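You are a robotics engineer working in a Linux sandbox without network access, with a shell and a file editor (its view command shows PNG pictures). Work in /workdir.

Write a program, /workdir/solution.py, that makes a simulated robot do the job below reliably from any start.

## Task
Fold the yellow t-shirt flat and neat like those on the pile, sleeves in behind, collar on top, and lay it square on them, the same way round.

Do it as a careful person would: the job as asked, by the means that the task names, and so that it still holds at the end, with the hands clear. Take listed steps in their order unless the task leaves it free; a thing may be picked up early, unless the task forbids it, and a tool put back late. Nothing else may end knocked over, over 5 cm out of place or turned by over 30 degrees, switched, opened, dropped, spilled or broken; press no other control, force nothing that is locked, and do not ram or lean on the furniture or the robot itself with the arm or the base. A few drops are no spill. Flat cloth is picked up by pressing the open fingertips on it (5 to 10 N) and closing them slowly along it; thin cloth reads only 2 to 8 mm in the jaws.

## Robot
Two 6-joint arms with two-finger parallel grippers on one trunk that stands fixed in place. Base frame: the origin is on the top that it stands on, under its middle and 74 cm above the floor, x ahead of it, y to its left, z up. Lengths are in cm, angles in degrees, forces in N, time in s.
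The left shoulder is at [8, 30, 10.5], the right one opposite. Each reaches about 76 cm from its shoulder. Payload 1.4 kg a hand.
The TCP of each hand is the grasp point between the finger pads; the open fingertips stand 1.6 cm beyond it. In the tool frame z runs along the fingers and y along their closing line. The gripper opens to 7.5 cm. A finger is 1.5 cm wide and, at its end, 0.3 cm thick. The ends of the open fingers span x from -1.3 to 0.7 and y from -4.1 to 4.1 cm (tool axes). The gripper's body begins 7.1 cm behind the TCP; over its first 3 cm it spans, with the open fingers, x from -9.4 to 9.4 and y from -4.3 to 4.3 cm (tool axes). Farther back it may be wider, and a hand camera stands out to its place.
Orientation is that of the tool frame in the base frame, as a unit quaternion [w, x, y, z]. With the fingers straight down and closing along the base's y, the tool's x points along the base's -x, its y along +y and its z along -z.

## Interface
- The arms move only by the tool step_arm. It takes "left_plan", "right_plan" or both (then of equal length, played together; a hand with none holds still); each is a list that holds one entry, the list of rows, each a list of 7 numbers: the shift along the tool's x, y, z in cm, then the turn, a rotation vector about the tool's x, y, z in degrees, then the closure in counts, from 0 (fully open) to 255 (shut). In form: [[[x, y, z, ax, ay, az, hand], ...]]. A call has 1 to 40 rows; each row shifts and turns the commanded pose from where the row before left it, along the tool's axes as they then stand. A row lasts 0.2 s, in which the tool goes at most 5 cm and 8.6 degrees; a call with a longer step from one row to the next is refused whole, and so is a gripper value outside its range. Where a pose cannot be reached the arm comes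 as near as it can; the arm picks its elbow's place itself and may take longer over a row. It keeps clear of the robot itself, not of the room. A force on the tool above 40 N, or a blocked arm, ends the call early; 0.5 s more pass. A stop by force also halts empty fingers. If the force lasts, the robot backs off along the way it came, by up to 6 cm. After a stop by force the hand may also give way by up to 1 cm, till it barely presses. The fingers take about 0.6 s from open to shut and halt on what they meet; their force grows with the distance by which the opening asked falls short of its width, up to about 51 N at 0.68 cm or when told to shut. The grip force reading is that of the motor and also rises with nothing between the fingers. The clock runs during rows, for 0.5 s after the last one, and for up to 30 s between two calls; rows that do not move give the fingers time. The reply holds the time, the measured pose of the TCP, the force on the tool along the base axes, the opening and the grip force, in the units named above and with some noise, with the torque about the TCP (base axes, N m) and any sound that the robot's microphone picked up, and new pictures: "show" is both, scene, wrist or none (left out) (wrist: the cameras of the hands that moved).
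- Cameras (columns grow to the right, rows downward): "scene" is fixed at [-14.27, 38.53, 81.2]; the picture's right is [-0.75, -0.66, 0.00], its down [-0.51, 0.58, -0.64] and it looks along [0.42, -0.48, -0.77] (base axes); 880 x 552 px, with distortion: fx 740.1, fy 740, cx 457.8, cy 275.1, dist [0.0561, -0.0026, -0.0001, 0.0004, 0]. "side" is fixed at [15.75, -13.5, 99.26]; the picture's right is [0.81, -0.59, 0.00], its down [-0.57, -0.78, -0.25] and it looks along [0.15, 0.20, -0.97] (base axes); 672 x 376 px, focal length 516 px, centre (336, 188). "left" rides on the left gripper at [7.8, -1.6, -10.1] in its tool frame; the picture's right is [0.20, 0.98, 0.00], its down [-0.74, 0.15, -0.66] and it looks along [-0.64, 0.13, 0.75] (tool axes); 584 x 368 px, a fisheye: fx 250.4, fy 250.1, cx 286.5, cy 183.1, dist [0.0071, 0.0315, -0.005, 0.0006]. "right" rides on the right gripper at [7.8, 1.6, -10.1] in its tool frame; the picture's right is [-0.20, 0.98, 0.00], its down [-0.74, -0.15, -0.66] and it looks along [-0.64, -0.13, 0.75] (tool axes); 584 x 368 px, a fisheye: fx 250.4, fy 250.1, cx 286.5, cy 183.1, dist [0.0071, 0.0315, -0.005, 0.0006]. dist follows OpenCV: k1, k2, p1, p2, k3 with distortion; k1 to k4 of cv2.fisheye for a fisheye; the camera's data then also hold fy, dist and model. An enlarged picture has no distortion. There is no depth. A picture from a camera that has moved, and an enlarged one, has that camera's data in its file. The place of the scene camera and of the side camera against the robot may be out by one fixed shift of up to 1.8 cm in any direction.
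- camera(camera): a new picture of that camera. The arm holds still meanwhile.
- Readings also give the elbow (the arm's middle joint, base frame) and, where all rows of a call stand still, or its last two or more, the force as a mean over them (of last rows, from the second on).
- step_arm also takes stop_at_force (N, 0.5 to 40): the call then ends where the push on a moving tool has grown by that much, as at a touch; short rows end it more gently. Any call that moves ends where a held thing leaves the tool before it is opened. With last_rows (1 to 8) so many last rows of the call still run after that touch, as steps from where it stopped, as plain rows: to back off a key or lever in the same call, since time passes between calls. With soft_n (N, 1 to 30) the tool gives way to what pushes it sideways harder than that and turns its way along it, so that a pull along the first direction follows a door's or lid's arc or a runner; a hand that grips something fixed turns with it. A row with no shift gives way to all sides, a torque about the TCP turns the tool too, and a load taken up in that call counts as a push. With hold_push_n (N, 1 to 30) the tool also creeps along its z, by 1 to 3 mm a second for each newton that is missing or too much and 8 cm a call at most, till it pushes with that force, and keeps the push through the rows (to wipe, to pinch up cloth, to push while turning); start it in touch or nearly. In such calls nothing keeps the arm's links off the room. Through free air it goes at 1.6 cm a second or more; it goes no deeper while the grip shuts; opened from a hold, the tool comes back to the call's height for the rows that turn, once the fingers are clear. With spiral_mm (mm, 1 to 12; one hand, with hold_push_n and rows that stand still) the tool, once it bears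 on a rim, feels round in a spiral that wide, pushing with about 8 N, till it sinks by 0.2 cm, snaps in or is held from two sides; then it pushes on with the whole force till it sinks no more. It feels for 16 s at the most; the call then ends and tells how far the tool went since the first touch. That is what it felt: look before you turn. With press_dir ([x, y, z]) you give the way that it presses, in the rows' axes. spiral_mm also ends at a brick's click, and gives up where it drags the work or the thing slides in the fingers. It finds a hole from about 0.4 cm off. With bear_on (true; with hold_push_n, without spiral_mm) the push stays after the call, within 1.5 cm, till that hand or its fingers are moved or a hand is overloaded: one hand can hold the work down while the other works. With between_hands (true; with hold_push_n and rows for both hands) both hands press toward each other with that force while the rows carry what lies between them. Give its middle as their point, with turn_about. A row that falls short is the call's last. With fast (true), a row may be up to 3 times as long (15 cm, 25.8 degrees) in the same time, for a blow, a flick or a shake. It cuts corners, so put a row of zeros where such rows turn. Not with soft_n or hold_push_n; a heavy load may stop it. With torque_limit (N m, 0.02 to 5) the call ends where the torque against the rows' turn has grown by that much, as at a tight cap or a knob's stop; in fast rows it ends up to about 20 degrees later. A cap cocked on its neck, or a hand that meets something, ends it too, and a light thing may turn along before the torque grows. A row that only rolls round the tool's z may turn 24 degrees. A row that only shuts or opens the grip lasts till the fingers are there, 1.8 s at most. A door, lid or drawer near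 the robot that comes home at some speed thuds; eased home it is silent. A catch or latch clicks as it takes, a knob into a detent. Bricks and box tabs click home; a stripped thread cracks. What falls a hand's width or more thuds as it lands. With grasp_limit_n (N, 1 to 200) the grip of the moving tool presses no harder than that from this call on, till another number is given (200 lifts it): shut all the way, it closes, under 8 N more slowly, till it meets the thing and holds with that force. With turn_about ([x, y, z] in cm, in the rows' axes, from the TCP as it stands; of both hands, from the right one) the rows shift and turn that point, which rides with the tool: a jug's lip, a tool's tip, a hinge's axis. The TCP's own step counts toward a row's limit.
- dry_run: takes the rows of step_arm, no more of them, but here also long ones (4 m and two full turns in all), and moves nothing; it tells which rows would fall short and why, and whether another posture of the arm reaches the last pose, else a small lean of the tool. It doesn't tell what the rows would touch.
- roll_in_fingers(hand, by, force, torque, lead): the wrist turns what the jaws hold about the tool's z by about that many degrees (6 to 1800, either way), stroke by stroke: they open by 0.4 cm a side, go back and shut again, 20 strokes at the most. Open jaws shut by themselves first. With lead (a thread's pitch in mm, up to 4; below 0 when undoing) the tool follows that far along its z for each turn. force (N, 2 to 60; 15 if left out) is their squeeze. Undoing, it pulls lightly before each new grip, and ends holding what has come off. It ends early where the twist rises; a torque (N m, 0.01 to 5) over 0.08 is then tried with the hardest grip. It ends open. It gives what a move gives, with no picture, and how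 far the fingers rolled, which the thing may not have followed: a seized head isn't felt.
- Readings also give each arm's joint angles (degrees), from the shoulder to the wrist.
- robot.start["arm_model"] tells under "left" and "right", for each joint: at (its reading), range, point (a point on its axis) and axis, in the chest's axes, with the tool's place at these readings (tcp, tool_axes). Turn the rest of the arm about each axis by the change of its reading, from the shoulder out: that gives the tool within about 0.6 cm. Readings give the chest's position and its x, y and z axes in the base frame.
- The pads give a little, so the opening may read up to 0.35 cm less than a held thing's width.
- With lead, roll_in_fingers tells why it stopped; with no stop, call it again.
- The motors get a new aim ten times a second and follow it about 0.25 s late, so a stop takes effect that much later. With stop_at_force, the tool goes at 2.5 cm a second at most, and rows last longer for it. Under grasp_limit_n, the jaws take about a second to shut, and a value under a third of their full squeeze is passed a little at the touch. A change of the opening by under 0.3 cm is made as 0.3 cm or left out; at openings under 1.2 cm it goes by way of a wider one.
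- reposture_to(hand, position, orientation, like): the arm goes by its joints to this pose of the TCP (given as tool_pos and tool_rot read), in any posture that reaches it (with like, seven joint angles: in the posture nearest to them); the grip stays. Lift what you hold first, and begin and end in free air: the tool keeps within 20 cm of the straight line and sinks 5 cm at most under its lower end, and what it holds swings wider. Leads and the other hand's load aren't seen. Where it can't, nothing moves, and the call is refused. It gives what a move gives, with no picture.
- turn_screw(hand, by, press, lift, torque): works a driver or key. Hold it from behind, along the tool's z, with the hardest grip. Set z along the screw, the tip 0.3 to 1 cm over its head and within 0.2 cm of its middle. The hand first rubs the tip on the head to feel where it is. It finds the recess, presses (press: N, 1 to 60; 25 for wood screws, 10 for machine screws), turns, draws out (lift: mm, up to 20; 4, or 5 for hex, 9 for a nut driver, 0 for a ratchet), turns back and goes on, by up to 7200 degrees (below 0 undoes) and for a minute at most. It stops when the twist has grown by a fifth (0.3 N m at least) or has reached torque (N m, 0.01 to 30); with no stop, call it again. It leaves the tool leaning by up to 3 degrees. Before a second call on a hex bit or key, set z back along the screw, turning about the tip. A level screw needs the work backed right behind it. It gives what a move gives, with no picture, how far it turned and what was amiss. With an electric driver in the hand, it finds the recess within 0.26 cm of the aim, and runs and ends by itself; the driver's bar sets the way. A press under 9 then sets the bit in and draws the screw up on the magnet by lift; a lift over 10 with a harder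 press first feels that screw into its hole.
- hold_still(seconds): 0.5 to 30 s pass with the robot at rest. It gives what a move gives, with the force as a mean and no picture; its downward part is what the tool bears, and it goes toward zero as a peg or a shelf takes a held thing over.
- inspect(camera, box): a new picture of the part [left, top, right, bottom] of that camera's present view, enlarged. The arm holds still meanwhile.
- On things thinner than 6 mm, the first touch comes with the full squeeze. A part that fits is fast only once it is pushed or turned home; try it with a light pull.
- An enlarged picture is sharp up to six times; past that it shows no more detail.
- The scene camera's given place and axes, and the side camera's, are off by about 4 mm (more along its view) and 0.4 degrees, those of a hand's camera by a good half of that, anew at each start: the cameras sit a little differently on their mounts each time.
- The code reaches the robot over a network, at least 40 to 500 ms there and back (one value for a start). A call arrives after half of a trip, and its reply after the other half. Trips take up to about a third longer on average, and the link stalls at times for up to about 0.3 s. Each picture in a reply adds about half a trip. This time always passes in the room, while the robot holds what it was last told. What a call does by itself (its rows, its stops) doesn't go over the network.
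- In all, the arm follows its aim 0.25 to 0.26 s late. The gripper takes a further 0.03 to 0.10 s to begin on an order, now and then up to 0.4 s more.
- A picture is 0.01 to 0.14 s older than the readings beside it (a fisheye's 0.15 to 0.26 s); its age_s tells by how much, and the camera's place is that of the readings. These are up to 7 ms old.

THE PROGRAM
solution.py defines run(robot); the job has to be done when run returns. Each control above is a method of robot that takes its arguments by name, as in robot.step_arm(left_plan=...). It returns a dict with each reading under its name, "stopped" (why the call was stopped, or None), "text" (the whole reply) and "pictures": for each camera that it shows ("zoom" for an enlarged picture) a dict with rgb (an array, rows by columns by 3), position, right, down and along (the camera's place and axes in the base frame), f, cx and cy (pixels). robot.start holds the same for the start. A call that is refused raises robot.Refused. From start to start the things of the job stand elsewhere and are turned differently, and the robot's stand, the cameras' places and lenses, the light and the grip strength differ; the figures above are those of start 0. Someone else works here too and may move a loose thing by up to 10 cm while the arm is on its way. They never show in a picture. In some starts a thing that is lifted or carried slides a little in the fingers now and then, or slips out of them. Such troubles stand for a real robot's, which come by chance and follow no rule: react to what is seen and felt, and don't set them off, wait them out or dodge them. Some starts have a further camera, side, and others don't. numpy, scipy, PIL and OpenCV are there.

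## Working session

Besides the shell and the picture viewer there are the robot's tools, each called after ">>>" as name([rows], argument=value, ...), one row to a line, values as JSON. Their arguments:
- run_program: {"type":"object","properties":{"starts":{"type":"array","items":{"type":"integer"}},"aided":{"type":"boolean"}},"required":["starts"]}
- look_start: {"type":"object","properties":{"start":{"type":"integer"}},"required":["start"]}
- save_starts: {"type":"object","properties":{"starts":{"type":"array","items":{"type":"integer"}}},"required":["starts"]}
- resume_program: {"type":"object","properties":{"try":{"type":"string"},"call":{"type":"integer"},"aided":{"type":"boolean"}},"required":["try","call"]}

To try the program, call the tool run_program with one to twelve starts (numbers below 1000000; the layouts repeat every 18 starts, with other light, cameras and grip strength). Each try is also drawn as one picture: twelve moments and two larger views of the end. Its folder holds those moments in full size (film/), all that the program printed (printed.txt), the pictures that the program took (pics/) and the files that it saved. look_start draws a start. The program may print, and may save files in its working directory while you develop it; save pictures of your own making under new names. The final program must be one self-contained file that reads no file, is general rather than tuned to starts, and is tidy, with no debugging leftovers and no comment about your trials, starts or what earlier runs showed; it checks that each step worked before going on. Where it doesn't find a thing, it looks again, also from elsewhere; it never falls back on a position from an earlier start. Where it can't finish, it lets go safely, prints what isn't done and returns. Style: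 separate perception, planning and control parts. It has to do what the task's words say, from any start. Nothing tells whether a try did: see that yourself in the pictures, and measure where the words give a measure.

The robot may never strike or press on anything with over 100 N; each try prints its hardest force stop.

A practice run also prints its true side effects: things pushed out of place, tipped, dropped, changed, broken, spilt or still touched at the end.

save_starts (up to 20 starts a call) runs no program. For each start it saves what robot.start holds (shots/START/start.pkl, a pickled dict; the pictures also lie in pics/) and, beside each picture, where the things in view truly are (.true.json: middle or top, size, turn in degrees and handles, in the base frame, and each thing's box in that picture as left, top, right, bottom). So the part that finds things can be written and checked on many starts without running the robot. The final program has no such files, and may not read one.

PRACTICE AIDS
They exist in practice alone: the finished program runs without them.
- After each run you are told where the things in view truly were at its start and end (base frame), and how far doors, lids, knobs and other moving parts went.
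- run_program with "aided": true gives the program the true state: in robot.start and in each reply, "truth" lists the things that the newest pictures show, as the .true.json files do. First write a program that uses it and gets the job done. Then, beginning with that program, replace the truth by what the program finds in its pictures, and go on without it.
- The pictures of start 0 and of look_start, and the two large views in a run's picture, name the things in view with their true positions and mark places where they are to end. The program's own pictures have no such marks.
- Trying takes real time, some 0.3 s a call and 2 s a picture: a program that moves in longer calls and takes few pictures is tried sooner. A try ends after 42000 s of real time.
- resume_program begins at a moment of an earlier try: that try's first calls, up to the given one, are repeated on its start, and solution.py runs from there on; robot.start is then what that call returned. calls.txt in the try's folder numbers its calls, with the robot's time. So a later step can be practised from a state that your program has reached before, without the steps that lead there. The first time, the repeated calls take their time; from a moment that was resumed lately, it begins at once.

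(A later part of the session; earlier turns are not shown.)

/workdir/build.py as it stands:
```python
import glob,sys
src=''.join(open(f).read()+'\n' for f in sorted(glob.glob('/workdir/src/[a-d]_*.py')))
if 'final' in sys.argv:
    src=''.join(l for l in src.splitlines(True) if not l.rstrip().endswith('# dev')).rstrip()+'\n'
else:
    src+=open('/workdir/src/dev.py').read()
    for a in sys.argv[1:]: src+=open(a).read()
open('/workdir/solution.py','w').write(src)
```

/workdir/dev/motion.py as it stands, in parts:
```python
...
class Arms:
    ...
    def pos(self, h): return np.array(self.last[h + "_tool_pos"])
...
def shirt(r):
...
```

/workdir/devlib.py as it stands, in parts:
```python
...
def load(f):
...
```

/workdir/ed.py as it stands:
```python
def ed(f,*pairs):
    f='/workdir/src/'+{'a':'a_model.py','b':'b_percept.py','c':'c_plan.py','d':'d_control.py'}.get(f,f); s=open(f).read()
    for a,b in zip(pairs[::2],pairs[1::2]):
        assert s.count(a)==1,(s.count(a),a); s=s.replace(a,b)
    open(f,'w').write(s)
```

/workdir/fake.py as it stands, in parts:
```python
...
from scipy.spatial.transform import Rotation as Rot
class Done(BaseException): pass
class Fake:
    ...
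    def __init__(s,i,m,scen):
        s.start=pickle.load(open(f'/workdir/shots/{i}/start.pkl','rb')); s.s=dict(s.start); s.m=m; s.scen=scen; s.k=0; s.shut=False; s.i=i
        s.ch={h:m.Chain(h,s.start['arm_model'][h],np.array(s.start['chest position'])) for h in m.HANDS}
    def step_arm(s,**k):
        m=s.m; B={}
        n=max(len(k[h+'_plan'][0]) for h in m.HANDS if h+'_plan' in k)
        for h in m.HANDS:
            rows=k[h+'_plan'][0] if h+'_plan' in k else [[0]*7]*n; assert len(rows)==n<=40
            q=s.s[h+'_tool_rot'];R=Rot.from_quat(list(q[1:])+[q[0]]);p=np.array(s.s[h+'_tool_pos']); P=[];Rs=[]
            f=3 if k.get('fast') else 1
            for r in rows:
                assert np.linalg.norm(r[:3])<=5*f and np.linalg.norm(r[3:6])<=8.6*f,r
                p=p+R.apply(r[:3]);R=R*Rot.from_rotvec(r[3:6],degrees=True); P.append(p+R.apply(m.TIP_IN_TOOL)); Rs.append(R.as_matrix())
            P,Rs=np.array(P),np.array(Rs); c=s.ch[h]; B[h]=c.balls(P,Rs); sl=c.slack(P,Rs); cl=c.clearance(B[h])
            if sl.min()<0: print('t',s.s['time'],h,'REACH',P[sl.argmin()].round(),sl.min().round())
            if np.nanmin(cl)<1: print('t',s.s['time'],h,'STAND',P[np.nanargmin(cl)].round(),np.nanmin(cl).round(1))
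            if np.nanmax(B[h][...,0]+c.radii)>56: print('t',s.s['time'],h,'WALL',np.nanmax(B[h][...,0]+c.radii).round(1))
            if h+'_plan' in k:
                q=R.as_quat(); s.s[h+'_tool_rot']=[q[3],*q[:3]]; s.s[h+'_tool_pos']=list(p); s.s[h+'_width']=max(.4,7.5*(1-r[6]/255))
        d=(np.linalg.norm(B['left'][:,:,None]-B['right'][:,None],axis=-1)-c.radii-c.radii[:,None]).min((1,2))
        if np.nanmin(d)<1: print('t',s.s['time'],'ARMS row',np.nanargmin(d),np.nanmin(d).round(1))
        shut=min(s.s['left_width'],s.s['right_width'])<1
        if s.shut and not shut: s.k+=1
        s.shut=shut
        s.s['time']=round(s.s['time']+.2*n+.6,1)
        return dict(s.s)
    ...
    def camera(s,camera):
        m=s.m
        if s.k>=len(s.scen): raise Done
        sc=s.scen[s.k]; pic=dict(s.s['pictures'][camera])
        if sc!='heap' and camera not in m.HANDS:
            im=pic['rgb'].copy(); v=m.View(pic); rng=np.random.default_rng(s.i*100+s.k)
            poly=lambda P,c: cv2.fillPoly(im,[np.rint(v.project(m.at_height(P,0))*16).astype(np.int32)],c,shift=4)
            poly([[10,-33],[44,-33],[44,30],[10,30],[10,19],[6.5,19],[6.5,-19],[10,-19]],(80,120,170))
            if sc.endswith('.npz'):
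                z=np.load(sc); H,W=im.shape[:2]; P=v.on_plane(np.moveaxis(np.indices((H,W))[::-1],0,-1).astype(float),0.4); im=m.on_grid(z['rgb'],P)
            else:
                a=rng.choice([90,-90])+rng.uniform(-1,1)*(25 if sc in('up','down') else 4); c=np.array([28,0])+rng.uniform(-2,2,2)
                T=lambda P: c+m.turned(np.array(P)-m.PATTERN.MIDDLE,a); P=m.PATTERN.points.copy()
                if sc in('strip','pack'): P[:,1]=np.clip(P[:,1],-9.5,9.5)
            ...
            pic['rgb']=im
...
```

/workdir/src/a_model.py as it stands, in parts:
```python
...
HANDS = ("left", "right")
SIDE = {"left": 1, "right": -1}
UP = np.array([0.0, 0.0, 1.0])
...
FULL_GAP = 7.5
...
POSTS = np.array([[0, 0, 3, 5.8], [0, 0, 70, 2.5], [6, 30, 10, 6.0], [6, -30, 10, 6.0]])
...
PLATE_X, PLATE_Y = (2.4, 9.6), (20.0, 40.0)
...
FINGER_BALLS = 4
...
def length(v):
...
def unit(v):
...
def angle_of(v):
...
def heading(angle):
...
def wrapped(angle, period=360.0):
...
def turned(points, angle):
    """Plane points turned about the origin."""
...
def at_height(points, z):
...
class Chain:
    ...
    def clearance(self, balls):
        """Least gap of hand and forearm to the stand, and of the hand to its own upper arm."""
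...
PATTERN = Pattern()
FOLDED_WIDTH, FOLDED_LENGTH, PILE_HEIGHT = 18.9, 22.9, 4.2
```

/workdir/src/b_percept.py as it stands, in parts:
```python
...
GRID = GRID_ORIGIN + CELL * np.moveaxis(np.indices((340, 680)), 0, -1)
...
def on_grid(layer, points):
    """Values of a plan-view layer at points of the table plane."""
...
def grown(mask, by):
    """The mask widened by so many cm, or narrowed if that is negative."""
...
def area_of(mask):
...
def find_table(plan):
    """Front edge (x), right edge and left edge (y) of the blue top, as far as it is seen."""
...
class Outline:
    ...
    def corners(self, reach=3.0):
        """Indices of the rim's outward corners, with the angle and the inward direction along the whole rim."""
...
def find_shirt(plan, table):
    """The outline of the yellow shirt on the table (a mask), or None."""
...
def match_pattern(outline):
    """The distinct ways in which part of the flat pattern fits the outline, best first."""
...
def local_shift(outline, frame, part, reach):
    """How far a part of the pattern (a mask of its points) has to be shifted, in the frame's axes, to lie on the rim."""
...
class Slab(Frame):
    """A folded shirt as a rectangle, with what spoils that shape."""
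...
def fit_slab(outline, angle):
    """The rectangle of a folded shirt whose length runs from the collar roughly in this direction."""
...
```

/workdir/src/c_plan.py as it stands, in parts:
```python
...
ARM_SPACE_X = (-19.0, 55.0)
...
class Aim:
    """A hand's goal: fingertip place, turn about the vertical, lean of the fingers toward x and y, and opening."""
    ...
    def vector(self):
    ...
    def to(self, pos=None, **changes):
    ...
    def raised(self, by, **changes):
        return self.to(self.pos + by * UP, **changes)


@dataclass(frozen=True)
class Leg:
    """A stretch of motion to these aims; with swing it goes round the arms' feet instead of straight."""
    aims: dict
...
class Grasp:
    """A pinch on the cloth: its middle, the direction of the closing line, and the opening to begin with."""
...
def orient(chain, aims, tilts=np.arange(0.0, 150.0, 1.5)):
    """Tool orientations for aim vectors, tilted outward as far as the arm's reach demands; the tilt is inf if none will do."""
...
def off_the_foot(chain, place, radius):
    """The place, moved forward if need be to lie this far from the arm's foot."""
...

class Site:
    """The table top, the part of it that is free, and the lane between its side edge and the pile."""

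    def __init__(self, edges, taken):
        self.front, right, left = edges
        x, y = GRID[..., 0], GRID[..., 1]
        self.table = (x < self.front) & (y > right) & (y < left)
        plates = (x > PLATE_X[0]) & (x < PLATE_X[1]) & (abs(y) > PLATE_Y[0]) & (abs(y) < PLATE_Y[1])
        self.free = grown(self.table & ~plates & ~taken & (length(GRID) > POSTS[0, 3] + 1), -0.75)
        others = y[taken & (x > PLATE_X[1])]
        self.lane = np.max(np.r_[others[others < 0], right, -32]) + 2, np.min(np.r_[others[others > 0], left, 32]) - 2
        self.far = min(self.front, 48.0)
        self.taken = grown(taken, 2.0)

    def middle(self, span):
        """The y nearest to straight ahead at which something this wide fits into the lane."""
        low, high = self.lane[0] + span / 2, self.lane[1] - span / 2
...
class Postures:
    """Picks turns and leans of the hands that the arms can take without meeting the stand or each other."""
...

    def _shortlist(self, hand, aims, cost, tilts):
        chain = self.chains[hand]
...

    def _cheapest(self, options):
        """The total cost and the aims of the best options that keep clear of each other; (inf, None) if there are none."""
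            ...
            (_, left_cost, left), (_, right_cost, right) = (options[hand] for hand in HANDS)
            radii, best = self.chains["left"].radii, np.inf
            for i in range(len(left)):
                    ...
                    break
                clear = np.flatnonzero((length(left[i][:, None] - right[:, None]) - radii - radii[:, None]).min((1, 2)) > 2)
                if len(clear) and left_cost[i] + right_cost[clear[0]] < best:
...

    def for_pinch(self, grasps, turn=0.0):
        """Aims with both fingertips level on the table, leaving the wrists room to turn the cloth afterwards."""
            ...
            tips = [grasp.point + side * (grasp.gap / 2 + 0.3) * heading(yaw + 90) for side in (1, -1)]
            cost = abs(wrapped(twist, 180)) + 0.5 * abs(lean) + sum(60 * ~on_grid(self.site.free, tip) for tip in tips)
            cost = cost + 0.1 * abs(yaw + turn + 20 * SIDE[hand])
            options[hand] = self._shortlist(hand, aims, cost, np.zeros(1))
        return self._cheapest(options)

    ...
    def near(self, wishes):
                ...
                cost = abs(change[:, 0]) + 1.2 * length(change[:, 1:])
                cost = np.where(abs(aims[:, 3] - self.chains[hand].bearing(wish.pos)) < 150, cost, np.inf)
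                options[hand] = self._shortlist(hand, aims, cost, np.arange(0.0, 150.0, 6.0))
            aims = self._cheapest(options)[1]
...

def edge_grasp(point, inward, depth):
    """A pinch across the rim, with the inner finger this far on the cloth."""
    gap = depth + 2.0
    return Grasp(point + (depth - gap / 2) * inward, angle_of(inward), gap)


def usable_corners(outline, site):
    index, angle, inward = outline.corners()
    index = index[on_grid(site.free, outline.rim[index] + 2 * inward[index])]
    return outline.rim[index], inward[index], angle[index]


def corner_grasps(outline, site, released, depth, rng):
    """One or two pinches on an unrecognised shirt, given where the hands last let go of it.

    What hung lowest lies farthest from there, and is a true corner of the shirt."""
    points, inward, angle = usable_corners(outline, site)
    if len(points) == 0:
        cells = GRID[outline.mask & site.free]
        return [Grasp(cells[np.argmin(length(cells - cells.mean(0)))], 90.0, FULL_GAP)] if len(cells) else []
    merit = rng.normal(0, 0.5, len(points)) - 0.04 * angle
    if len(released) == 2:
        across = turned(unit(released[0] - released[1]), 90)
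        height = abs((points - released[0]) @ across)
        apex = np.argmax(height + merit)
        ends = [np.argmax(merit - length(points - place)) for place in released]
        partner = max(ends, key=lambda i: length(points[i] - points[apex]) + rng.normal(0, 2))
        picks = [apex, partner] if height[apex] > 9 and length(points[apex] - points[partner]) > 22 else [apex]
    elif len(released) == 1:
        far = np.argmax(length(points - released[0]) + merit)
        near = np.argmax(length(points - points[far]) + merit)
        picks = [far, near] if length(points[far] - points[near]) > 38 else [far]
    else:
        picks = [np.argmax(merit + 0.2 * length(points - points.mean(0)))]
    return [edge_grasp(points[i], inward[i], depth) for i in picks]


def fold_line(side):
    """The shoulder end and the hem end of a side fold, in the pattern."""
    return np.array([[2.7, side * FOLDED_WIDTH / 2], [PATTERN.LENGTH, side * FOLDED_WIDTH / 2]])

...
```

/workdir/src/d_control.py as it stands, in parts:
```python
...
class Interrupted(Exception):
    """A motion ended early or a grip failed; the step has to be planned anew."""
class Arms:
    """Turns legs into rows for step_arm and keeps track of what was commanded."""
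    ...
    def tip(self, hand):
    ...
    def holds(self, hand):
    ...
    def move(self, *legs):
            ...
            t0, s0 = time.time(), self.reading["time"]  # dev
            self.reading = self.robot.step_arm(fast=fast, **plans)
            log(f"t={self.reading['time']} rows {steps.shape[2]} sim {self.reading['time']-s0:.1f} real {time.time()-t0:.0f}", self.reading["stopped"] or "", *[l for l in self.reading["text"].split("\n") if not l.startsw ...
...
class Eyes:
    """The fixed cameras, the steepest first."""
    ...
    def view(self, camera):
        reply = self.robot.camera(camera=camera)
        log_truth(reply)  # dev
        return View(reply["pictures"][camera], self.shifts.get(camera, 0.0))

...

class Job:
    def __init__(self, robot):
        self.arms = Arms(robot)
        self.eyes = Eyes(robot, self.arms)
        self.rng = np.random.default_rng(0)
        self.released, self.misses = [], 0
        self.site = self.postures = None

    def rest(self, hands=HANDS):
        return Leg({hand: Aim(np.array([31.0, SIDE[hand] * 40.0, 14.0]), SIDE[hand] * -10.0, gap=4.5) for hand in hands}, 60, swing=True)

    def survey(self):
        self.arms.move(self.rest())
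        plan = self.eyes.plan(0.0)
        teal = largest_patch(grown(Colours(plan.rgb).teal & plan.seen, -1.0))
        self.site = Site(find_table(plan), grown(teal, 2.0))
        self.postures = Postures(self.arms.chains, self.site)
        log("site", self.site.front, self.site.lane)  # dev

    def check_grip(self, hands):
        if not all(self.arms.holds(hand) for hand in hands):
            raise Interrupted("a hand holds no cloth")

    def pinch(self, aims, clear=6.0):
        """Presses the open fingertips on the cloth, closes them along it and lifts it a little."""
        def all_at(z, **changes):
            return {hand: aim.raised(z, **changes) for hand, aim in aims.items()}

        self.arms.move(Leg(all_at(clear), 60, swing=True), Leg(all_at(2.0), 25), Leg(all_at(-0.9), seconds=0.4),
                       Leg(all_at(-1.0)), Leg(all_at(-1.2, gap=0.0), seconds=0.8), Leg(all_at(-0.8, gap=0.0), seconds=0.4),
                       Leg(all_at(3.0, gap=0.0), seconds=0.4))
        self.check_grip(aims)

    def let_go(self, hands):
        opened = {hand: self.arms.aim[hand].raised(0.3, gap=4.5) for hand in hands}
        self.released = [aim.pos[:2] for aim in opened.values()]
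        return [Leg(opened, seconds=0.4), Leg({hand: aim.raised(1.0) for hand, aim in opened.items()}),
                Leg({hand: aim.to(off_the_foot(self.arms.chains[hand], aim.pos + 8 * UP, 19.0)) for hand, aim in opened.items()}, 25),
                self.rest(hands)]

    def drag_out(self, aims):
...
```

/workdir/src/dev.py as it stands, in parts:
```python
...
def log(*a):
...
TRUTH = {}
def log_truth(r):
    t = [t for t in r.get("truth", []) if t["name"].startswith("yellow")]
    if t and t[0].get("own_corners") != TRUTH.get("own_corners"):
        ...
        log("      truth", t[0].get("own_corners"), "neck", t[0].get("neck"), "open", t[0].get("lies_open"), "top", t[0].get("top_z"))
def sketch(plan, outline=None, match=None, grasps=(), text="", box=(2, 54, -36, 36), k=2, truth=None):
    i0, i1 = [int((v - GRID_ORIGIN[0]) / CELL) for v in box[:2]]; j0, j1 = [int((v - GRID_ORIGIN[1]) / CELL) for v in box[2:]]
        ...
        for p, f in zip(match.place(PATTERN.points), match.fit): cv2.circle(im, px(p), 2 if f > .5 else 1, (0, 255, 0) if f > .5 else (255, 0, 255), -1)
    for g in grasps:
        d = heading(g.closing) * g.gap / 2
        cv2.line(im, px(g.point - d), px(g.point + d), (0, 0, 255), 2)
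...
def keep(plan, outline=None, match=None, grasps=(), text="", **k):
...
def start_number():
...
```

```bash
cd /workdir && cp -r src tmp/src_008 && python - <<'E'
from ed import ed
s=open('src/c_plan.py').read()
i=s.index('def edge_grasp')
s=s[:i]+'''def edge_grasp(point, inward, depth):
    """A pinch across the rim, with the inner finger this far on the cloth."""
    gap = min(depth + 2.0, FULL_GAP)
    return Grasp(point + (depth - gap / 2) * inward, angle_of(inward), gap)


def usable_corners(outline, site):
    index, angle, inward = outline.corners()
    index = index[on_grid(site.free, outline.rim[index] + 1.5 * inward[index])]
    return outline.rim[index], inward[index], angle[index]


def corner_grasps(outline, site, released, depth, rng):
    """Choices of one or two pinches on an unrecognised shirt, best first, given where the hands last let go of it.

    What hung lowest lies farthest from there, and is a true corner of the shirt."""
    points, inward, angle = usable_corners(outline, site)
    merit = rng.normal(0, 0.5, len(points)) - 0.04 * angle
    picks = []
    if len(points) and len(released) == 2:
        height = abs((points - released[0]) @ turned(unit(released[0] - released[1]), 90))
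        apex = np.argmax(height + merit)
        ends = [np.argmax(merit - length(points - place)) for place in released]
        ends.sort(key=lambda i: rng.normal(0, 2) - length(points[i] - points[apex]))
        picks = [[apex, end] for end in ends if height[apex] > 9 and length(points[apex] - points[end]) > 22]
        merit += height
    elif len(points) and len(released) == 1:
        far = np.argmax(length(points - released[0]) + merit)
        near = np.argmax(length(points - points[far]) + merit)
        picks = [[far, near]] if length(points[far] - points[near]) > 38 else []
        merit += length(points - released[0])
    else:
        merit += 0.3 * np.minimum(points[:, 0], 24)
        depth += 1.0
    choices = [[edge_grasp(points[i], inward[i], depth) for i in pick] for pick in picks + list(np.argsort(-merit)[:, None])]
    cells = GRID[grown(outline.mask, -1.5) & site.free]
    if len(cells):
        choices.append([Grasp(cells[np.argmin(length(cells - site.centre))], 90.0, FULL_GAP)])
    return choices


def fold_line(side):
    """The shoulder end and the hem end of a side fold, in the pattern."""
    return np.array([[2.7, side * FOLDED_WIDTH / 2], [PATTERN.LENGTH, side * FOLDED_WIDTH / 2]])


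def open_fold_line(outline, match, site):
    """Both ends of a side fold's line on the table, if the shirt lies open around them; else None."""
    best, line = 0.0, None
    for side in (1, -1):
        landmarks = np.array([PATTERN.NECK, PATTERN.HEM]) * [1, side]
        shifts = [local_shift(outline, match, length(PATTERN.points - mark) < 8, 1.6) for mark in landmarks]
        ends = match.place(fold_line(side) + shifts)
        gaps, nearest = cKDTree(outline.rim).query(ends)
        ends = outline.rim[nearest]
        fits = [match.fit[length(PATTERN.points - mark) < 8].mean() for mark in landmarks]
        merit = min(fits) + match.fit[side * PATTERN.points[:, 1] > FOLDED_WIDTH / 2].mean()
        if min(fits) > 0.45 and gaps.max() < 1.0 and merit > max(best, 1.2) and on_grid(site.free, ends).all():
            best, line = merit, ends
    return line


def line_grasps(ends):
    """Pinches that gather the cloth into a ridge along the line between two rim points."""
    along = unit(ends[1] - ends[0])
    return [Grasp(end + way * 1.6 * along, angle_of(along) + 90, 4.2) for end, way in zip(ends, (1, -1))]


def side_grasps(outline, match, site, depth):
    """Choices of pinches at the top and the bottom of one side of a recognised shirt, best first."""
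    places, inward = match.place(PATTERN.points), -turned(PATTERN.normals, match.angle)
    seam = PATTERN.points[:, 0] < PATTERN.LENGTH - 0.1
    lying = (ndimage.uniform_filter1d(match.fit, 3, mode="wrap") > 0.55) & seam & (abs(PATTERN.points[:, 1]) > PATTERN.NECK[1])
    points, inward, local = places[lying], inward[lying], PATTERN.points[lying]
    doubt = np.zeros(len(points))
    tips, tip_inward, _ = usable_corners(outline, site)
    if len(tips):
        gap, nearest = PATTERN.tree.query(match.local(tips))
        points, inward = np.r_[points, tips], np.r_[inward, tip_inward]
        local, doubt = np.r_[local, PATTERN.points[nearest]], np.r_[doubt, np.where(gap < 5, gap, np.inf)]
    doubt += np.where(on_grid(site.free, points + inward), 0.4 * np.maximum(24 - points[:, 0], 0), np.inf)
    choices = []
    for side in (1, -1) if len(points) else ():
        wanted = np.array([fold_line(side)[0], [PATTERN.LENGTH - 1.5, side * PATTERN.HEM[1]]])
        cost = length(local - wanted[:, None]) + doubt
        top, bottom = cost.argmin(1)
        if cost[0, top] < 23 and cost[1, bottom] < 14:
            choices.append((cost[0, top] + cost[1, bottom], [edge_grasp(points[i], inward[i], depth) for i in (top, bottom)]))
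    return [grasps for _, grasps in sorted(choices, key=lambda choice: choice[0])]


def scoop(packet, yaw, slant, inside, gap, z):
    """The aim whose lower fingertip lies this far inside the middle of the packet's folded end."""
    inward = -heading(packet.angle)
    lower = at_height(packet.place([packet.length - inside, 0]), z)
    across = np.r_[inward * np.cos(np.radians(slant)), np.sin(np.radians(slant))]
    return Aim(lower + across * gap / 2, yaw, tuple(slant * inward), gap)


@dataclass
class Transfer:
    """How one hand takes the folded shirt by its folded end, and lays it down elsewhere."""
    hand: str
    cost: float
    taking: list
    lifting: list
    laying: list


def plan_transfer(postures, packet, z, target, target_z):
    """The easiest transfer of the packet from height z onto the target rectangle, or None."""
    slant, gap, before, hold = [(10, 6.0, -2.2, 3.0), (30, 5.5, 1.0, 2.8), (48, 4.5, 2.0, 3.2)][start_number() % 3]  # dev
    goal = Slab(target.place([(target.length - packet.length) / 2, 0]), target.angle, packet.length, packet.width)
    hang = packet.length - hold
    plans = []
    for hand, chain in postures.chains.items():
        for quarter in (90, -90):
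            bearings = [chain.bearing(slab.place([slab.length, 0])) for slab in (packet, goal)]
            first, last = (b + wrapped(slab.angle + quarter - b) for slab, b in zip((packet, goal), bearings))
            taking = [scoop(packet, first, slant, min(before, -1.5), gap, z), scoop(packet, first, slant, before, gap, z),
                      scoop(packet, first, slant, hold, 0.0, z)]
            lifting = [scoop(packet, first, slant / 2, hold + 2, 0.0, z + 8), scoop(packet, first, 0, hold + 8, 0.0, PILE_HEIGHT + hang + 4)]
            for end_slant, run_up in ((25, 3), (12, 3), (25, 0), (12, 0), (0, 0), (12, -2), (0, -2)):
                course = [(hang + run_up, hang + 3, -0.6), (hang + run_up - 1, hang - 1, -0.6), (0.55 * hang + 1, 0.62 * hang, 0),
                          (4, 5, 0.6), (0, 1.0, 1)]
                laying = [scoop(goal, last, share * end_slant, hold + back, 0.0, target_z + up) for back, up, share in course]
                cost = postures.strain({hand: taking}, exact=True) + postures.strain({hand: lifting + laying}) - end_slant - 5 * run_up
                plans.append(Transfer(hand, cost, taking, lifting, laying))
    best = min(plans, key=lambda plan: plan.cost)
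    return best if np.isfinite(best.cost) else None


def plan_halving(postures, site, strip, pile):
    """Pinches on both ends of the strip's middle line, and the hands' course that lays it down doubled, or None."""
    crease = strip.length / 2 + 0.9
    middle = strip.place([crease, 0])
    grasps = line_grasps(strip.place([[crease, strip.width / 2], [crease, -strip.width / 2]]))
    best, plan = np.inf, None
    for turn in range(-60, 61, 15):
        ahead = heading(strip.angle + turn)
        end = site.centre + 12 * ahead
        onward = plan_transfer(postures, Slab(end - (crease - 1) * ahead, strip.angle + turn, crease), 0.0, pile, PILE_HEIGHT)
        raised = strip.place([crease - 5, 0])
        course = [(strip.place([crease - 2, 0]), 9, 0), (raised, 17, 0), (raised, 24, 0.2), (end - 25 * ahead, 23, 1),
                  (end - 17 * ahead, 17, 1), (end - 7 * ahead, 8, 1), (end, 1.5, 1)]
        for hands in (HANDS, HANDS[::-1]):
            cost, aims = postures.for_pinch(dict(zip(hands, grasps)), turn, room=4.0)
            if aims:
                path = [{hand: aim.carried(middle, at_height(place, z), share * turn) for hand, aim in aims.items()}
                        for place, z, share in course]
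                cost += postures.strain({hand: [stop[hand] for stop in path] for hand in HANDS})
                cost += 0.1 * abs(turn) + (onward.cost if onward else 500)
                if cost < best:
                    best, plan = cost, (aims, path)
    return plan
'''
open('src/c_plan.py','w').write(s)
ed('c','''        return self.to(self.pos + by * UP, **changes)
''','''        return self.to(self.pos + by * UP, **changes)

    def carried(self, pivot, place, turn):
        """The shut hand, moved along with a point of the table plane to a new place and turned about it."""
        return Aim(place + at_height(turned(self.pos[:2] - pivot, turn), 0.0), self.yaw + turn, tuple(turned(self.lean, turn)))
''',
s[s.index('class Site'):s.index('    def middle(self')],'''class Site:
    """The table top, the part of it where the fingers can work, and the lane between its side edge and the pile."""

    def __init__(self, edges, pile):
        self.front, right, left = edges
        x, y = GRID[..., 0], GRID[..., 1]
        self.table = (x < self.front) & (y > right) & (y < left)
        self.taken = pile.outside(GRID) < 3.0
        stand = (length(GRID[..., None, :] - POSTS[:, :2]) < POSTS[:, 3] + 6.5).any(-1)
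        self.free = grown(self.table & ~stand & ~self.taken, -0.75)
        others = y[self.taken & (x > PLATE_X[1])]
        self.lane = np.max(np.r_[others[others < 0] + 3, right, -32]), np.min(np.r_[others[others > 0] - 3, left, 32])
        self.far = min(self.front, 48.0)
        self.centre = np.array([self.far - 16, self.middle(46)])

''',
s[s.index('    def _shortlist'):s.index('    def _cheapest')],'''    def _judge(self, hand, aims, tilts):
        """The cost of each aim vector (inf where it cannot be taken) and the arm's balls there."""
        chain = self.chains[hand]
        rots, tilt = orient(chain, aims, tilts)
        balls = chain.balls(aims[:, :3], rots)
        inside = (balls[..., 0] - chain.radii > ARM_SPACE_X[0]) & (balls[..., 0] + chain.radii < ARM_SPACE_X[1])
        ground = 0.5 + (PILE_HEIGHT + 0.5) * on_grid(self.site.taken, np.nan_to_num(balls))
        inside[:, FINGER_BALLS:] &= (balls[..., 2] - chain.radii > ground)[:, FINGER_BALLS:]
        room, roll = chain.clearance(balls), abs(aims[:, 3] - chain.bearing(aims))
        cost = 0.3 * tilt + 6 * np.maximum(4 - room, 0) + 0.5 * np.maximum(roll - 95, 0)
        return np.where((room > 1.5) & (roll < 150) & inside.all(-1), cost, np.inf), balls

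    def _gap(self, left, right):
        radii = self.chains["left"].radii
        return (length(left[..., :, None, :] - right[..., None, :, :]) - radii - radii[:, None]).min((-2, -1))

    def strain(self, courses, exact=False):
        """The cost of the worst among these aims for each hand; with exact, no tilt for the sake of reach is allowed."""
        judged = [self._judge(hand, np.array([aim.vector() for aim in aims]), np.arange(0.0, 1 if exact else 40, 3))
                  for hand, aims in courses.items()]
        if len(judged) == 2 and not self._gap(judged[0][1], judged[1][1]).min() > 1.5:
            return np.inf
        return sum(cost.max() for cost, _ in judged)

    def _shortlist(self, hand, aims, cost, tilts):
        strain, balls = self._judge(hand, aims, tilts)
        cost = cost + strain
        order = np.argsort(cost)[:min(150, np.isfinite(cost).sum())]
        return aims[order], cost[order], balls[order]

''',
'def _cheapest(self, options):','def _cheapest(self, options, room=2.0):',
'radii, best = self.chains["left"].radii, np.inf','best = np.inf',
'(length(left[i][:, None] - right[:, None]) - radii - radii[:, None]).min((1, 2)) > 2)','self._gap(left[i], right) > room)',
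'def for_pinch(self, grasps, turn=0.0):','def for_pinch(self, grasps, turn=0.0, room=2.0):',
'''np.zeros(1))
        return self._cheapest(options)''','''np.zeros(1))
        return self._cheapest(options, room)''',
'sum(60 * ~on_grid(self.site.free, tip) for tip in tips)\n','sum(60 * ~on_grid(self.site.table, tip) for tip in tips)\n            cost = np.where(on_grid(self.site.taken, tips).any(0), np.inf, cost)\n',
'''                cost = np.where(abs(aims[:, 3] - self.chains[hand].bearing(wish.pos)) < 150, cost, np.inf)\n''','')

s=open('src/d_control.py').read()
s=s[:s.index('class Job')]+'''class Job:
    def __init__(self, robot):
        self.arms = Arms(robot)
        self.eyes = Eyes(robot, self.arms)
        self.rng = np.random.default_rng(0)
        self.released, self.misses = [], 0
        self.site = self.postures = self.pile = None

    def rest(self, hands=HANDS):
        return Leg({hand: Aim(np.array([31.0, SIDE[hand] * 42.0, 14.0]), SIDE[hand] * -10.0, gap=4.5) for hand in hands}, 60, swing=True)

    def look_down(self, hand, place, z):
        bearing = self.arms.chains[hand].bearing(place)
        aims = self.postures.near({hand: Aim(at_height(place - 7 * heading(bearing), z + 34), bearing, gap=4.5)})
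        self.arms.move(Leg(aims, 60, swing=True), Leg(aims))
        return self.eyes.view(hand)

    def survey(self):
        self.arms.move(self.rest())
        plan = self.eyes.plan(0.0)
        self.pile = true_pile()  # dev
        self.site = Site(find_table(plan), self.pile)
        self.postures = Postures(self.arms.chains, self.site)
        log("site", self.site.front, self.site.lane, self.pile)  # dev
        pile_pictures(self)  # dev

    def check_grip(self, hands):
        if not all(self.arms.holds(hand) for hand in hands):
            raise Interrupted("a hand holds no cloth")

    def approach(self, aims, clear):
        """Legs that end just above the aims; the wrists turn while they are still away from their own arms."""
        high = {hand: aim.raised(clear) for hand, aim in aims.items()}
        wide = {hand: aim.to(off_the_foot(self.arms.chains[hand], aim.pos, 24.0)) for hand, aim in high.items()}
        detour = [Leg(wide, 60, swing=True)] if any(wide[hand].pos[0] > high[hand].pos[0] + 1 for hand in aims) else []
        return [*detour, Leg(high, 60, swing=True), Leg({hand: aim.raised(2.0) for hand, aim in aims.items()}, 25)]

    def pressed(self, aims, **changes):
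        """Aims so far under the surface that the soft arms press on it with a few newtons."""
        reach = {hand: length(aim.pos[:2] - self.arms.chains[hand].foot) for hand, aim in aims.items()}
        return {hand: aim.raised(-min(0.35 + (reach[hand] / 35) ** 2, 2.0), **changes) for hand, aim in aims.items()}

    def pinch(self, aims, clear=7.0, peek=False):
        """Presses the open fingertips on the cloth, closes them along it and lifts it a little."""
        legs = self.approach(aims, clear)
        if peek: self.arms.move(*legs); legs = []; [self.eyes.view(c) for c in (*aims, "side")]  # dev
        shut = self.pressed(aims, gap=0.0)
        self.arms.move(*legs, Leg(self.pressed(aims), seconds=0.4), Leg(self.pressed(aims)), Leg(shut), Leg(shut),
                       Leg({hand: aim.raised(3.0, gap=0.0) for hand, aim in aims.items()}, seconds=0.4))
        if peek: [self.eyes.view(c) for c in aims]  # dev
        self.check_grip(aims)

    def let_go(self, hands, drift=(0.0, 0.0)):
        """Legs that open the hands, drifting off the cloth, and take them out of view."""
        drift = at_height(drift, 0.6)
        self.released = [self.arms.aim[hand].pos[:2] for hand in hands]
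        opened = {hand: self.arms.aim[hand].to(self.arms.aim[hand].pos + drift, gap=3.5) for hand in hands}
        return [Leg(opened, seconds=0.4), Leg({hand: aim.to(aim.pos + drift + UP) for hand, aim in opened.items()}),
                Leg({hand: aim.to(off_the_foot(self.arms.chains[hand], aim.pos + drift + 8 * UP, 20.0)) for hand, aim in opened.items()}, 25),
                self.rest(hands)]

    def drag_out(self, aims):
        """Lets the shirt hang from one hand and lays it down at full length."""
        self.pinch(aims, 12.0)
        (hand,) = aims
        side, chain = SIDE[hand], self.arms.chains[hand]

        def at(y, z):
            place = np.array([self.site.centre[0] - 3, y, z])
            return {hand: Aim(place, chain.bearing(place))}

        start, end = np.clip([-side * 19, side * 23], self.site.lane[0] + 2, self.site.lane[1] - 2)
        self.arms.move(Leg(at(0.5 * aims[hand].pos[1], 35)), Leg(at(start, 57)), Leg(at(start, 50)), Leg(at(start, 57)),
                       Leg(at(end - side * 8, 18), 35), Leg(at(end, 3), 35))
        self.check_grip(aims)
        self.arms.move(*self.let_go(aims))

    def abreast(self, x, z):
        """Both hands at this x and z, holding the stretched line across the table."""
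        y = self.site.middle(self.span + 3)
        return self.postures.near({hand: Aim(np.array([x, y + SIDE[hand] * self.span / 2, z]), self.yaws[hand]) for hand in HANDS})

    def stretch(self, aims, x, z, taut):
        """Takes the shirt in both hands, lifts it and, unless it lay taut between them, moves them apart until it pulls."""
        self.pinch(aims, peek=taut)
        line = aims["left"].pos - aims["right"].pos
        self.yaws = {hand: aim.yaw + wrapped(90 - angle_of(line)) for hand, aim in aims.items()}
        legs = [Leg(self.postures.near({hand: aim.to(aim.pos + 12 * UP - SIDE[hand] * unit(line), gap=0.0) for hand, aim in aims.items()}))]
        self.span = length(line) - 2
        legs.append(Leg(self.abreast(x, z)))
        while True:
            self.span += 5
            self.arms.move(*legs, Leg(self.abreast(x, z)))
            self.check_grip(HANDS)
            reached, legs = self.arms.tip("left")[1] - self.arms.tip("right")[1], []
            if self.span - reached > 3 or self.span > 54:
                self.span = reached - 0.3 * (self.span - reached)
                break
            if taut:
                break

    def spread(self, aims, taut=False):
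        self.stretch(aims, 33.0, 41.0, taut)
        far = self.site.far
        shake = [Leg(self.abreast(33, 33)), Leg(self.abreast(33, 42))]
        self.arms.move(*shake, *shake, Leg(self.abreast(far + 1, 40), 35), Leg(self.abreast(far - 9, 20), 30),
                       Leg(self.abreast(far - 24, 5), 30), Leg(self.abreast(far - 29, 1.5), 25))
        self.check_grip(HANDS)
        self.arms.move(*self.let_go(HANDS))

    def fold_sides(self, aims, match):
        """Folds both sides under by laying the hanging shirt down and doubling back. Returns the strip's direction."""
        line = aims["left"].pos[:2] - aims["right"].pos[:2]
        flap = np.sign((aims["left"].pos[:2] - match.place(PATTERN.MIDDLE)) @ turned(line, -90))
        self.stretch(aims, 31.5 + flap * 5, 40, True)
        crease = 31 - flap * 9.5
        log("flap", flap, "crease", crease)  # dev

        def at(offset, z):
            return self.abreast(crease + flap * offset, z)

        shake = [Leg(at(14, 34)), Leg(at(14, 41))]
        self.arms.move(*shake, *shake, Leg(at(19, 38), 25), Leg(at(2, 22), 22), Leg(at(-4.5, 13.0), 15),
                       Leg(at(0, 16.0), 15), Leg(at(8, 11), 15), Leg(at(14, 5), 15), Leg(at(18.5, 1.5), 12))
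        self.check_grip(HANDS)
        self.eyes.view("side")  # dev
        self.arms.move(*self.let_go(HANDS, (flap * 1.0, 0.0)))
        return 90.0 * np.sign(line @ heading(match.angle))

    def fold_in_half(self, strip):
        """Lifts the strip by its middle line and lays it down with the collar half on top. Returns the packet's direction."""
        plan = plan_halving(self.postures, self.site, strip, self.pile)
        if plan is None:
            raise Interrupted("the strip's middle is out of reach")
        aims, path = plan
        self.pinch(aims, peek=True)
        self.arms.move(*(Leg(stop, 18) for stop in path[:4]))
        self.eyes.view("scene"); self.eyes.view("side")  # dev
        self.check_grip(HANDS)
        self.arms.move(*(Leg(stop, 16) for stop in path[4:]))
        self.check_grip(HANDS)
        ahead = unit((path[-1]["left"].pos - path[-2]["left"].pos)[:2])
        self.arms.move(*self.let_go(HANDS, 1.2 * ahead))
        return angle_of(ahead)

    def transfer(self, plan):
        hand = plan.hand
        outside, under, shut = ({hand: aim} for aim in plan.taking)
        self.arms.move(*self.approach(outside, 8.0))
        self.eyes.view(hand)  # dev
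        self.arms.move(Leg({hand: outside[hand].raised(-0.6)}, seconds=0.4), Leg({hand: under[hand].raised(-0.6)}, 6),
                       Leg({hand: shut[hand].raised(-0.6)}, seconds=0.8), Leg(shut, seconds=0.4))
        self.eyes.view(hand)  # dev
        self.check_grip([hand])
        self.arms.move(*(Leg({hand: aim}, 18) for aim in plan.lifting))
        self.eyes.view("scene"); self.eyes.view("side"); self.eyes.view(hand)  # dev
        self.arms.move(Leg({hand: plan.laying[0]}, 25, 1.6, swing=True))
        self.check_grip([hand])
        self.arms.move(*(Leg({hand: aim}, 14) for aim in plan.laying[1:]))
        self.eyes.view(hand)  # dev
        self.check_grip([hand])
        self.arms.move(*self.let_go([hand], 1.5 * unit((plan.laying[-1].pos - plan.laying[-2].pos)[:2]))[:-1])

    def put_down(self):
        """After a mishap: lays whatever is held in the middle of the table and clears the hands."""
        for _ in range(3):
            try:
                held = [hand for hand in HANDS if self.arms.holds(hand) and self.arms.tip(hand)[2] > 7]
                idle = [hand for hand in HANDS if hand not in held]
                legs = self.let_go(idle) if idle else []
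                if held:
                    aims = {hand: Aim(at_height(self.site.centre + [-2, SIDE[hand] * 14], 4.0), SIDE[hand] * -20.0) for hand in held}
                    self.arms.move(*legs, Leg(aims, 30))
                    legs = self.let_go(held)
                self.arms.move(*legs)
                return bool(held)
            except Interrupted:
                continue

    def open_up(self, plan, outline):
        """One step toward a shirt that lies open; once it does, folds its sides and returns the strip's direction."""
        matches = match_pattern(outline)
        match, depth = matches[0], min(3.0 + self.misses, 5.0)
        known = match.score > 28 and match.score > max([m.score for m in matches[1:]], default=0) + 2.5
        line = open_fold_line(outline, match, self.site) if known else None
        aims = line is not None and self.postures.share(line_grasps(line))
        note = f"{[round(float(m.score)) for m in matches[:3]]} A{area_of(outline.mask):.0f} P{area_of(outline.printed):.0f} t{self.arms.reading['time']:.0f}"  # dev
        if aims:
            keep(plan, outline, match, line_grasps(line), "fold " + note)  # dev
            if area_of(outline.printed & (length(match.local(GRID) - PATTERN.PRINT) < 9)) > 2.5:
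                return self.fold_sides(aims, match)
            if self.arms.reading["time"] > CAP + 10: raise Enough  # dev
            return self.spread(aims, taut=True)
        choices = side_grasps(outline, match, self.site, depth) if known else []
        for grasps in choices + corner_grasps(outline, self.site, self.released, depth, self.rng):
            aims = self.postures.share(grasps)
            if aims:
                keep(plan, outline, match, grasps, ("side " if any(grasps is c for c in choices) else "corner ") + note)  # dev
                if self.arms.reading["time"] > CAP: raise Enough  # dev
                return self.spread(aims) if len(aims) == 2 else self.drag_out(aims)

    def work(self):
        self.survey()
        stage, direction = "loose", None
        for step in range(20):
            plan = self.eyes.plan({"loose": 0.4, "strip": 1.0, "packet": 1.6}[stage])
            outline = find_shirt(plan, self.site.table)
            if outline is None:
                return
            released = self.released
            try:
                if stage == "loose":
                    direction = self.open_up(plan, outline)
                    stage = "loose" if direction is None else "strip"
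                else:
                    slab = fit_slab(outline, direction)
                    keep(plan, outline, slab=slab, text=stage)  # dev
                    if slab.fill < 0.88 or slab.overhang > 3 or abs(slab.width - FOLDED_WIDTH) > 4:
                        stage = "loose"
                    elif stage == "strip":
                        stage, direction = "packet", self.fold_in_half(slab)
                    else:
                        plan = plan_transfer(self.postures, slab, 0.0, self.pile, PILE_HEIGHT)
                        self.transfer(plan)
                        self.look_down(plan.hand, self.pile.place([FOLDED_LENGTH / 2, 0]), PILE_HEIGHT)
                        return
                self.misses = 0
            except Interrupted as trouble:
                log("TROUBLE", trouble)  # dev
                self.misses += 1
                if not self.put_down():
                    self.released = released


def run(robot):
    cv2.setNumThreads(1)
    log_truth(robot.start)  # dev
    try: Job(robot).work()  # dev
    except Enough: pass  # dev
'''
open('src/d_control.py','w').write(s)
ed('d','self.robot.step_arm(fast=fast, **plans)','self.robot.step_arm(fast=fast, **plans, **({"grasp_limit_n": 50} if start_number() % 2 else {}))',
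'''        log_truth(reply)  # dev\n''','''        log_truth(reply); log_picture(camera, reply)  # dev\n''')
ed('dev.py','''def log_truth(r):
''','''PILE = {}
CAP = 125
class Enough(Exception): pass
_p = [0]
def log_picture(camera, reply):
    _p[0] += 1
    log(f"      picture {_p[0]} {camera} t={reply['time']}")
def true_pile():
    a = PILE["yaw"] - 90
    return Slab(np.array(PILE["centre"][:2]) - FOLDED_LENGTH / 2 * heading(a), a)
def pile_pictures(job):
    pile = job.pile; c = pile.place([FOLDED_LENGTH / 2, 0]); hand = "left" if c[1] > 0 else "right"; ch = job.arms.chains[hand]
    try:
        job.eyes.view(hand)
        job.look_down(hand, c, PILE_HEIGHT)
        b = ch.bearing(pile.place([FOLDED_LENGTH, 0])); yaw = b + wrapped(pile.angle + 90 - b)
        for up, inside, side in ((16, 9, -4), (3, 3, 0)):
            a = job.postures.near({hand: Aim(at_height(pile.place([FOLDED_LENGTH - inside, side]), PILE_HEIGHT + up), yaw, gap=7.5)})
            job.arms.move(Leg(a), Leg(a)); job.eyes.view(hand)
        job.arms.move(Leg({hand: a[hand].raised(7)}), job.rest())
    except Interrupted as e: log("PILE trouble", e); job.put_down()
def log_truth(r):
    for t in r.get("truth", []):
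        if "teal" in t["name"] and (t["centre"], t["yaw"]) != (PILE.get("centre"), PILE.get("yaw")):
            PILE.update(t); log("      truth pile", t["centre"], t["yaw"])
''',
'box=(2, 54, -36, 36), k=2, truth=None):','box=(2, 54, -36, 36), k=2, truth=None, slab=None):',
'''    for g in grasps:
        d =''','''    if slab is not None:
        cv2.polylines(im, [np.array([px(p) for p in slab.place(np.array([[0, -.5], [1, -.5], [1, .5], [0, .5]]) * [slab.length, slab.width])])], True, (255, 0, 255), 1)
        text += f" {slab.length:.1f}x{slab.width:.1f} tp{slab.taper:.1f} sk{slab.skew:.1f} ov{slab.overhang:.1f} f{slab.fill:.2f} c{slab.collar:.1f}"
        log("   slab", slab.origin, round(float(slab.angle), 1), text)
    for g in grasps:
        d =''')
ed('../fake.py','''a=rng.choice([90,-90])+rng.uniform(-1,1)*(25 if sc in('up','down') else 4); c=np.array([28,0])+rng.uniform(-2,2,2)''',
'''a=(90 if s.i%2 else -90)+rng.uniform(-1,1)*(25 if sc in('up','down') else 4); c=np.array([31 if sc=='strip' else 28,-3])+rng.uniform(-2,2,2)
                if sc=='pack': a=m.angle_of(s.last[1]-s.last[0]); c=s.last[1]''',
'''        if s.shut and not shut: s.k+=1''','''        if shut: s.last=(getattr(s,'last',[0,0])[1],(np.array(s.s['left_tool_pos'])+s.s['right_tool_pos'])[:2]/2)
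        if s.shut and not shut: s.k+=1''')
E
python build.py; for s in 0 1 9 11 7 12; do echo == $s; python fake.py $s heap,down,up,strip,pack,pack 2>&1 | tail -12; grep -c TROUBLE tmp/fake_start$s/log.txt; done
```

```text
== 0
    try: Job(robot).work()  # dev
         ~~~~~~~~~~~~~~~^^
  File "/workdir/solution.py", line 1175, in work
    self.survey()
    ~~~~~~~~~~~^^
  File "/workdir/solution.py", line 993, in survey
    self.pile = true_pile()  # dev
                ~~~~~~~~~^^
  File "/workdir/solution.py", line 1230, in true_pile
    a = PILE["yaw"] - 90
        ~~~~^^^^^^^
KeyError: 'yaw'
0
== 1
    try: Job(robot).work()  # dev
         ~~~~~~~~~~~~~~~^^
  File "/workdir/solution.py", line 1175, in work
    self.survey()
    ~~~~~~~~~~~^^
  File "/workdir/solution.py", line 993, in survey
    self.pile = true_pile()  # dev
                ~~~~~~~~~^^
  File "/workdir/solution.py", line 1230, in true_pile
    a = PILE["yaw"] - 90
        ~~~~^^^^^^^
KeyError: 'yaw'
0
== 9
    try: Job(robot).work()  # dev
         ~~~~~~~~~~~~~~~^^
  File "/workdir/solution.py", line 1175, in work
    self.survey()
    ~~~~~~~~~~~^^
  File "/workdir/solution.py", line 993, in survey
    self.pile = true_pile()  # dev
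                ~~~~~~~~~^^
  File "/workdir/solution.py", line 1230, in true_pile
    a = PILE["yaw"] - 90
        ~~~~^^^^^^^
KeyError: 'yaw'
0
== 11
    try: Job(robot).work()  # dev
         ~~~~~~~~~~~~~~~^^
  File "/workdir/solution.py", line 1175, in work
    self.survey()
    ~~~~~~~~~~~^^
  File "/workdir/solution.py", line 993, in survey
    self.pile = true_pile()  # dev
                ~~~~~~~~~^^
  File "/workdir/solution.py", line 1230, in true_pile
    a = PILE["yaw"] - 90
        ~~~~^^^^^^^
KeyError: 'yaw'
0
== 7
    try: Job(robot).work()  # dev
         ~~~~~~~~~~~~~~~^^
  File "/workdir/solution.py", line 1175, in work
    self.survey()
    ~~~~~~~~~~~^^
  File "/workdir/solution.py", line 993, in survey
    self.pile = true_pile()  # dev
                ~~~~~~~~~^^
  File "/workdir/solution.py", line 1230, in true_pile
    a = PILE["yaw"] - 90
        ~~~~^^^^^^^
KeyError: 'yaw'
0
== 12
    try: Job(robot).work()  # dev
         ~~~~~~~~~~~~~~~^^
  File "/workdir/solution.py", line 1175, in work
    self.survey()
    ~~~~~~~~~~~^^
  File "/workdir/solution.py", line 993, in survey
    self.pile = true_pile()  # dev
                ~~~~~~~~~^^
  File "/workdir/solution.py", line 1230, in true_pile
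    a = PILE["yaw"] - 90
        ~~~~^^^^^^^
KeyError: 'yaw'
0
```

```bash
cd /workdir && python - <<'E'
from ed import ed
ed('../fake.py',"s.s=dict(s.start); s.m=m;","s.s=dict(s.start); s.start['truth']=truth(i); s.m=m;",
"class Done(","import glob,json\ndef truth(i):\n    T=[json.load(open(f)) for f in glob.glob(f'/workdir/shots/{i}/pics/*.true.json')]\n    return [t for j in T for t in (j if isinstance(j,list) else j.get('things',j))]\nclass Done(")
E
for s in 0 1 9 11 7 12; do echo == $s; ( time python fake.py $s heap,down,up,strip,pack,pack ) 2>&1 | grep -v '^$\|user\|sys' | tail -12; grep -c TROUBLE tmp/fake_start$s/log.txt; grep == tmp/fake_start$s/log.txt | cut -c1-70; done
```

```text
== 0
real	0m28.463s
17
== s01 corner [20, 20, 20] A288 P0 t7 [(array([34.8, 13.5]), 151, 6.0)
== s02 fold [81, 34, 32] A1488 P0 t18 [(array([39.9, 11. ]), 1, 4.2), 
== s03 fold [89, 35, 34] A1492 P32 t31 [(array([41. , 11.1]), -12, 4.2
== s04 strip []
== s05 strip []
== s06 strip []
== s07 strip []
== s08 strip []
== s09 strip []
== s10 strip []
== s11 strip []
== s12 strip []
== s13 strip []
== s14 strip []
== s15 strip []
== s16 strip []
== s17 strip []
== s18 strip []
== s19 strip []
== s20 strip []
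== 1
real	0m34.012s
17
== s01 corner [21, 20, 20] A270 P0 t8 [(array([27.6, -7.5]), 114, 6.0)
== s02 fold [85, 35, 34] A1449 P0 t18 [(array([ 24.1, -21.5]), 201, 4.
== s03 fold [84, 35, 31] A1443 P31 t32 [(array([ 31.8, -21. ]), 163, 4
== s04 strip []
== s05 strip []
== s06 strip []
== s07 strip []
== s08 strip []
== s09 strip []
== s10 strip []
== s11 strip []
== s12 strip []
== s13 strip []
== s14 strip []
== s15 strip []
== s16 strip []
== s17 strip []
== s18 strip []
== s19 strip []
== s20 strip []
== 9
real	0m34.231s
17
== s01 corner [20, 20, 20] A255 P0 t7 [(array([ 29.6, -17.5]), 138, 6.
== s02 fold [86, 35, 35] A1471 P0 t18 [(array([ 24., -22.]), 191, 4.2)
== s03 fold [85, 36, 33] A1467 P32 t31 [(array([ 34.4, -20.5]), 165, 4
== s04 strip []
== s05 strip []
== s06 strip []
== s07 strip []
== s08 strip []
== s09 strip []
== s10 strip []
== s11 strip []
== s12 strip []
== s13 strip []
== s14 strip []
== s15 strip []
== s16 strip []
== s17 strip []
== s18 strip []
== s19 strip []
== s20 strip []
== 11
real	0m35.225s
17
== s01 corner [21, 20, 20] A268 P0 t8 [(array([ 26.3, -13. ]), 112, 6.
== s02 fold [80, 36, 31] A1439 P0 t18 [(array([ 22.3, -21.6]), 200, 4.
== s03 fold [85, 35, 34] A1448 P31 t31 [(array([ 16.3, -19.6]), 182, 4
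== s04 strip []
== s05 strip []
== s06 strip []
== s07 strip []
== s08 strip []
== s09 strip []
== s10 strip []
== s11 strip []
== s12 strip []
== s13 strip []
== s14 strip []
== s15 strip []
== s16 strip []
== s17 strip []
== s18 strip []
== s19 strip []
== s20 strip []
== 7
real	0m33.153s
17
== s01 corner [22, 19, 19] A260 P0 t7 [(array([27.7, 16.4]), -150, 6.0
== s02 fold [75, 36, 28] A1387 P0 t17 [(array([ 27.5, -21. ]), 202, 4.
== s03 fold [84, 35, 30] A1447 P30 t31 [(array([ 30. , -21.7]), 161, 4
== s04 strip []
== s05 strip []
== s06 strip []
== s07 strip []
== s08 strip []
== s09 strip []
== s10 strip []
== s11 strip []
== s12 strip []
== s13 strip []
== s14 strip []
== s15 strip []
== s16 strip []
== s17 strip []
== s18 strip []
== s19 strip []
== s20 strip []
== 12
real	0m34.942s
17
== s01 corner [21, 19, 19] A261 P0 t8 [(array([30.8, 18.5]), -148, 6.0
== s02 fold [77, 33, 32] A1433 P0 t18 [(array([35.4, 13.4]), -2, 4.2),
== s03 fold [83, 36, 31] A1417 P31 t31 [(array([41.3,  8.1]), -23, 4.2
== s04 strip []
== s05 strip []
== s06 strip []
== s07 strip []
== s08 strip []
== s09 strip []
== s10 strip []
== s11 strip []
== s12 strip []
== s13 strip []
== s14 strip []
== s15 strip []
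== s16 strip []
== s17 strip []
== s18 strip []
== s19 strip []
== s20 strip []
```

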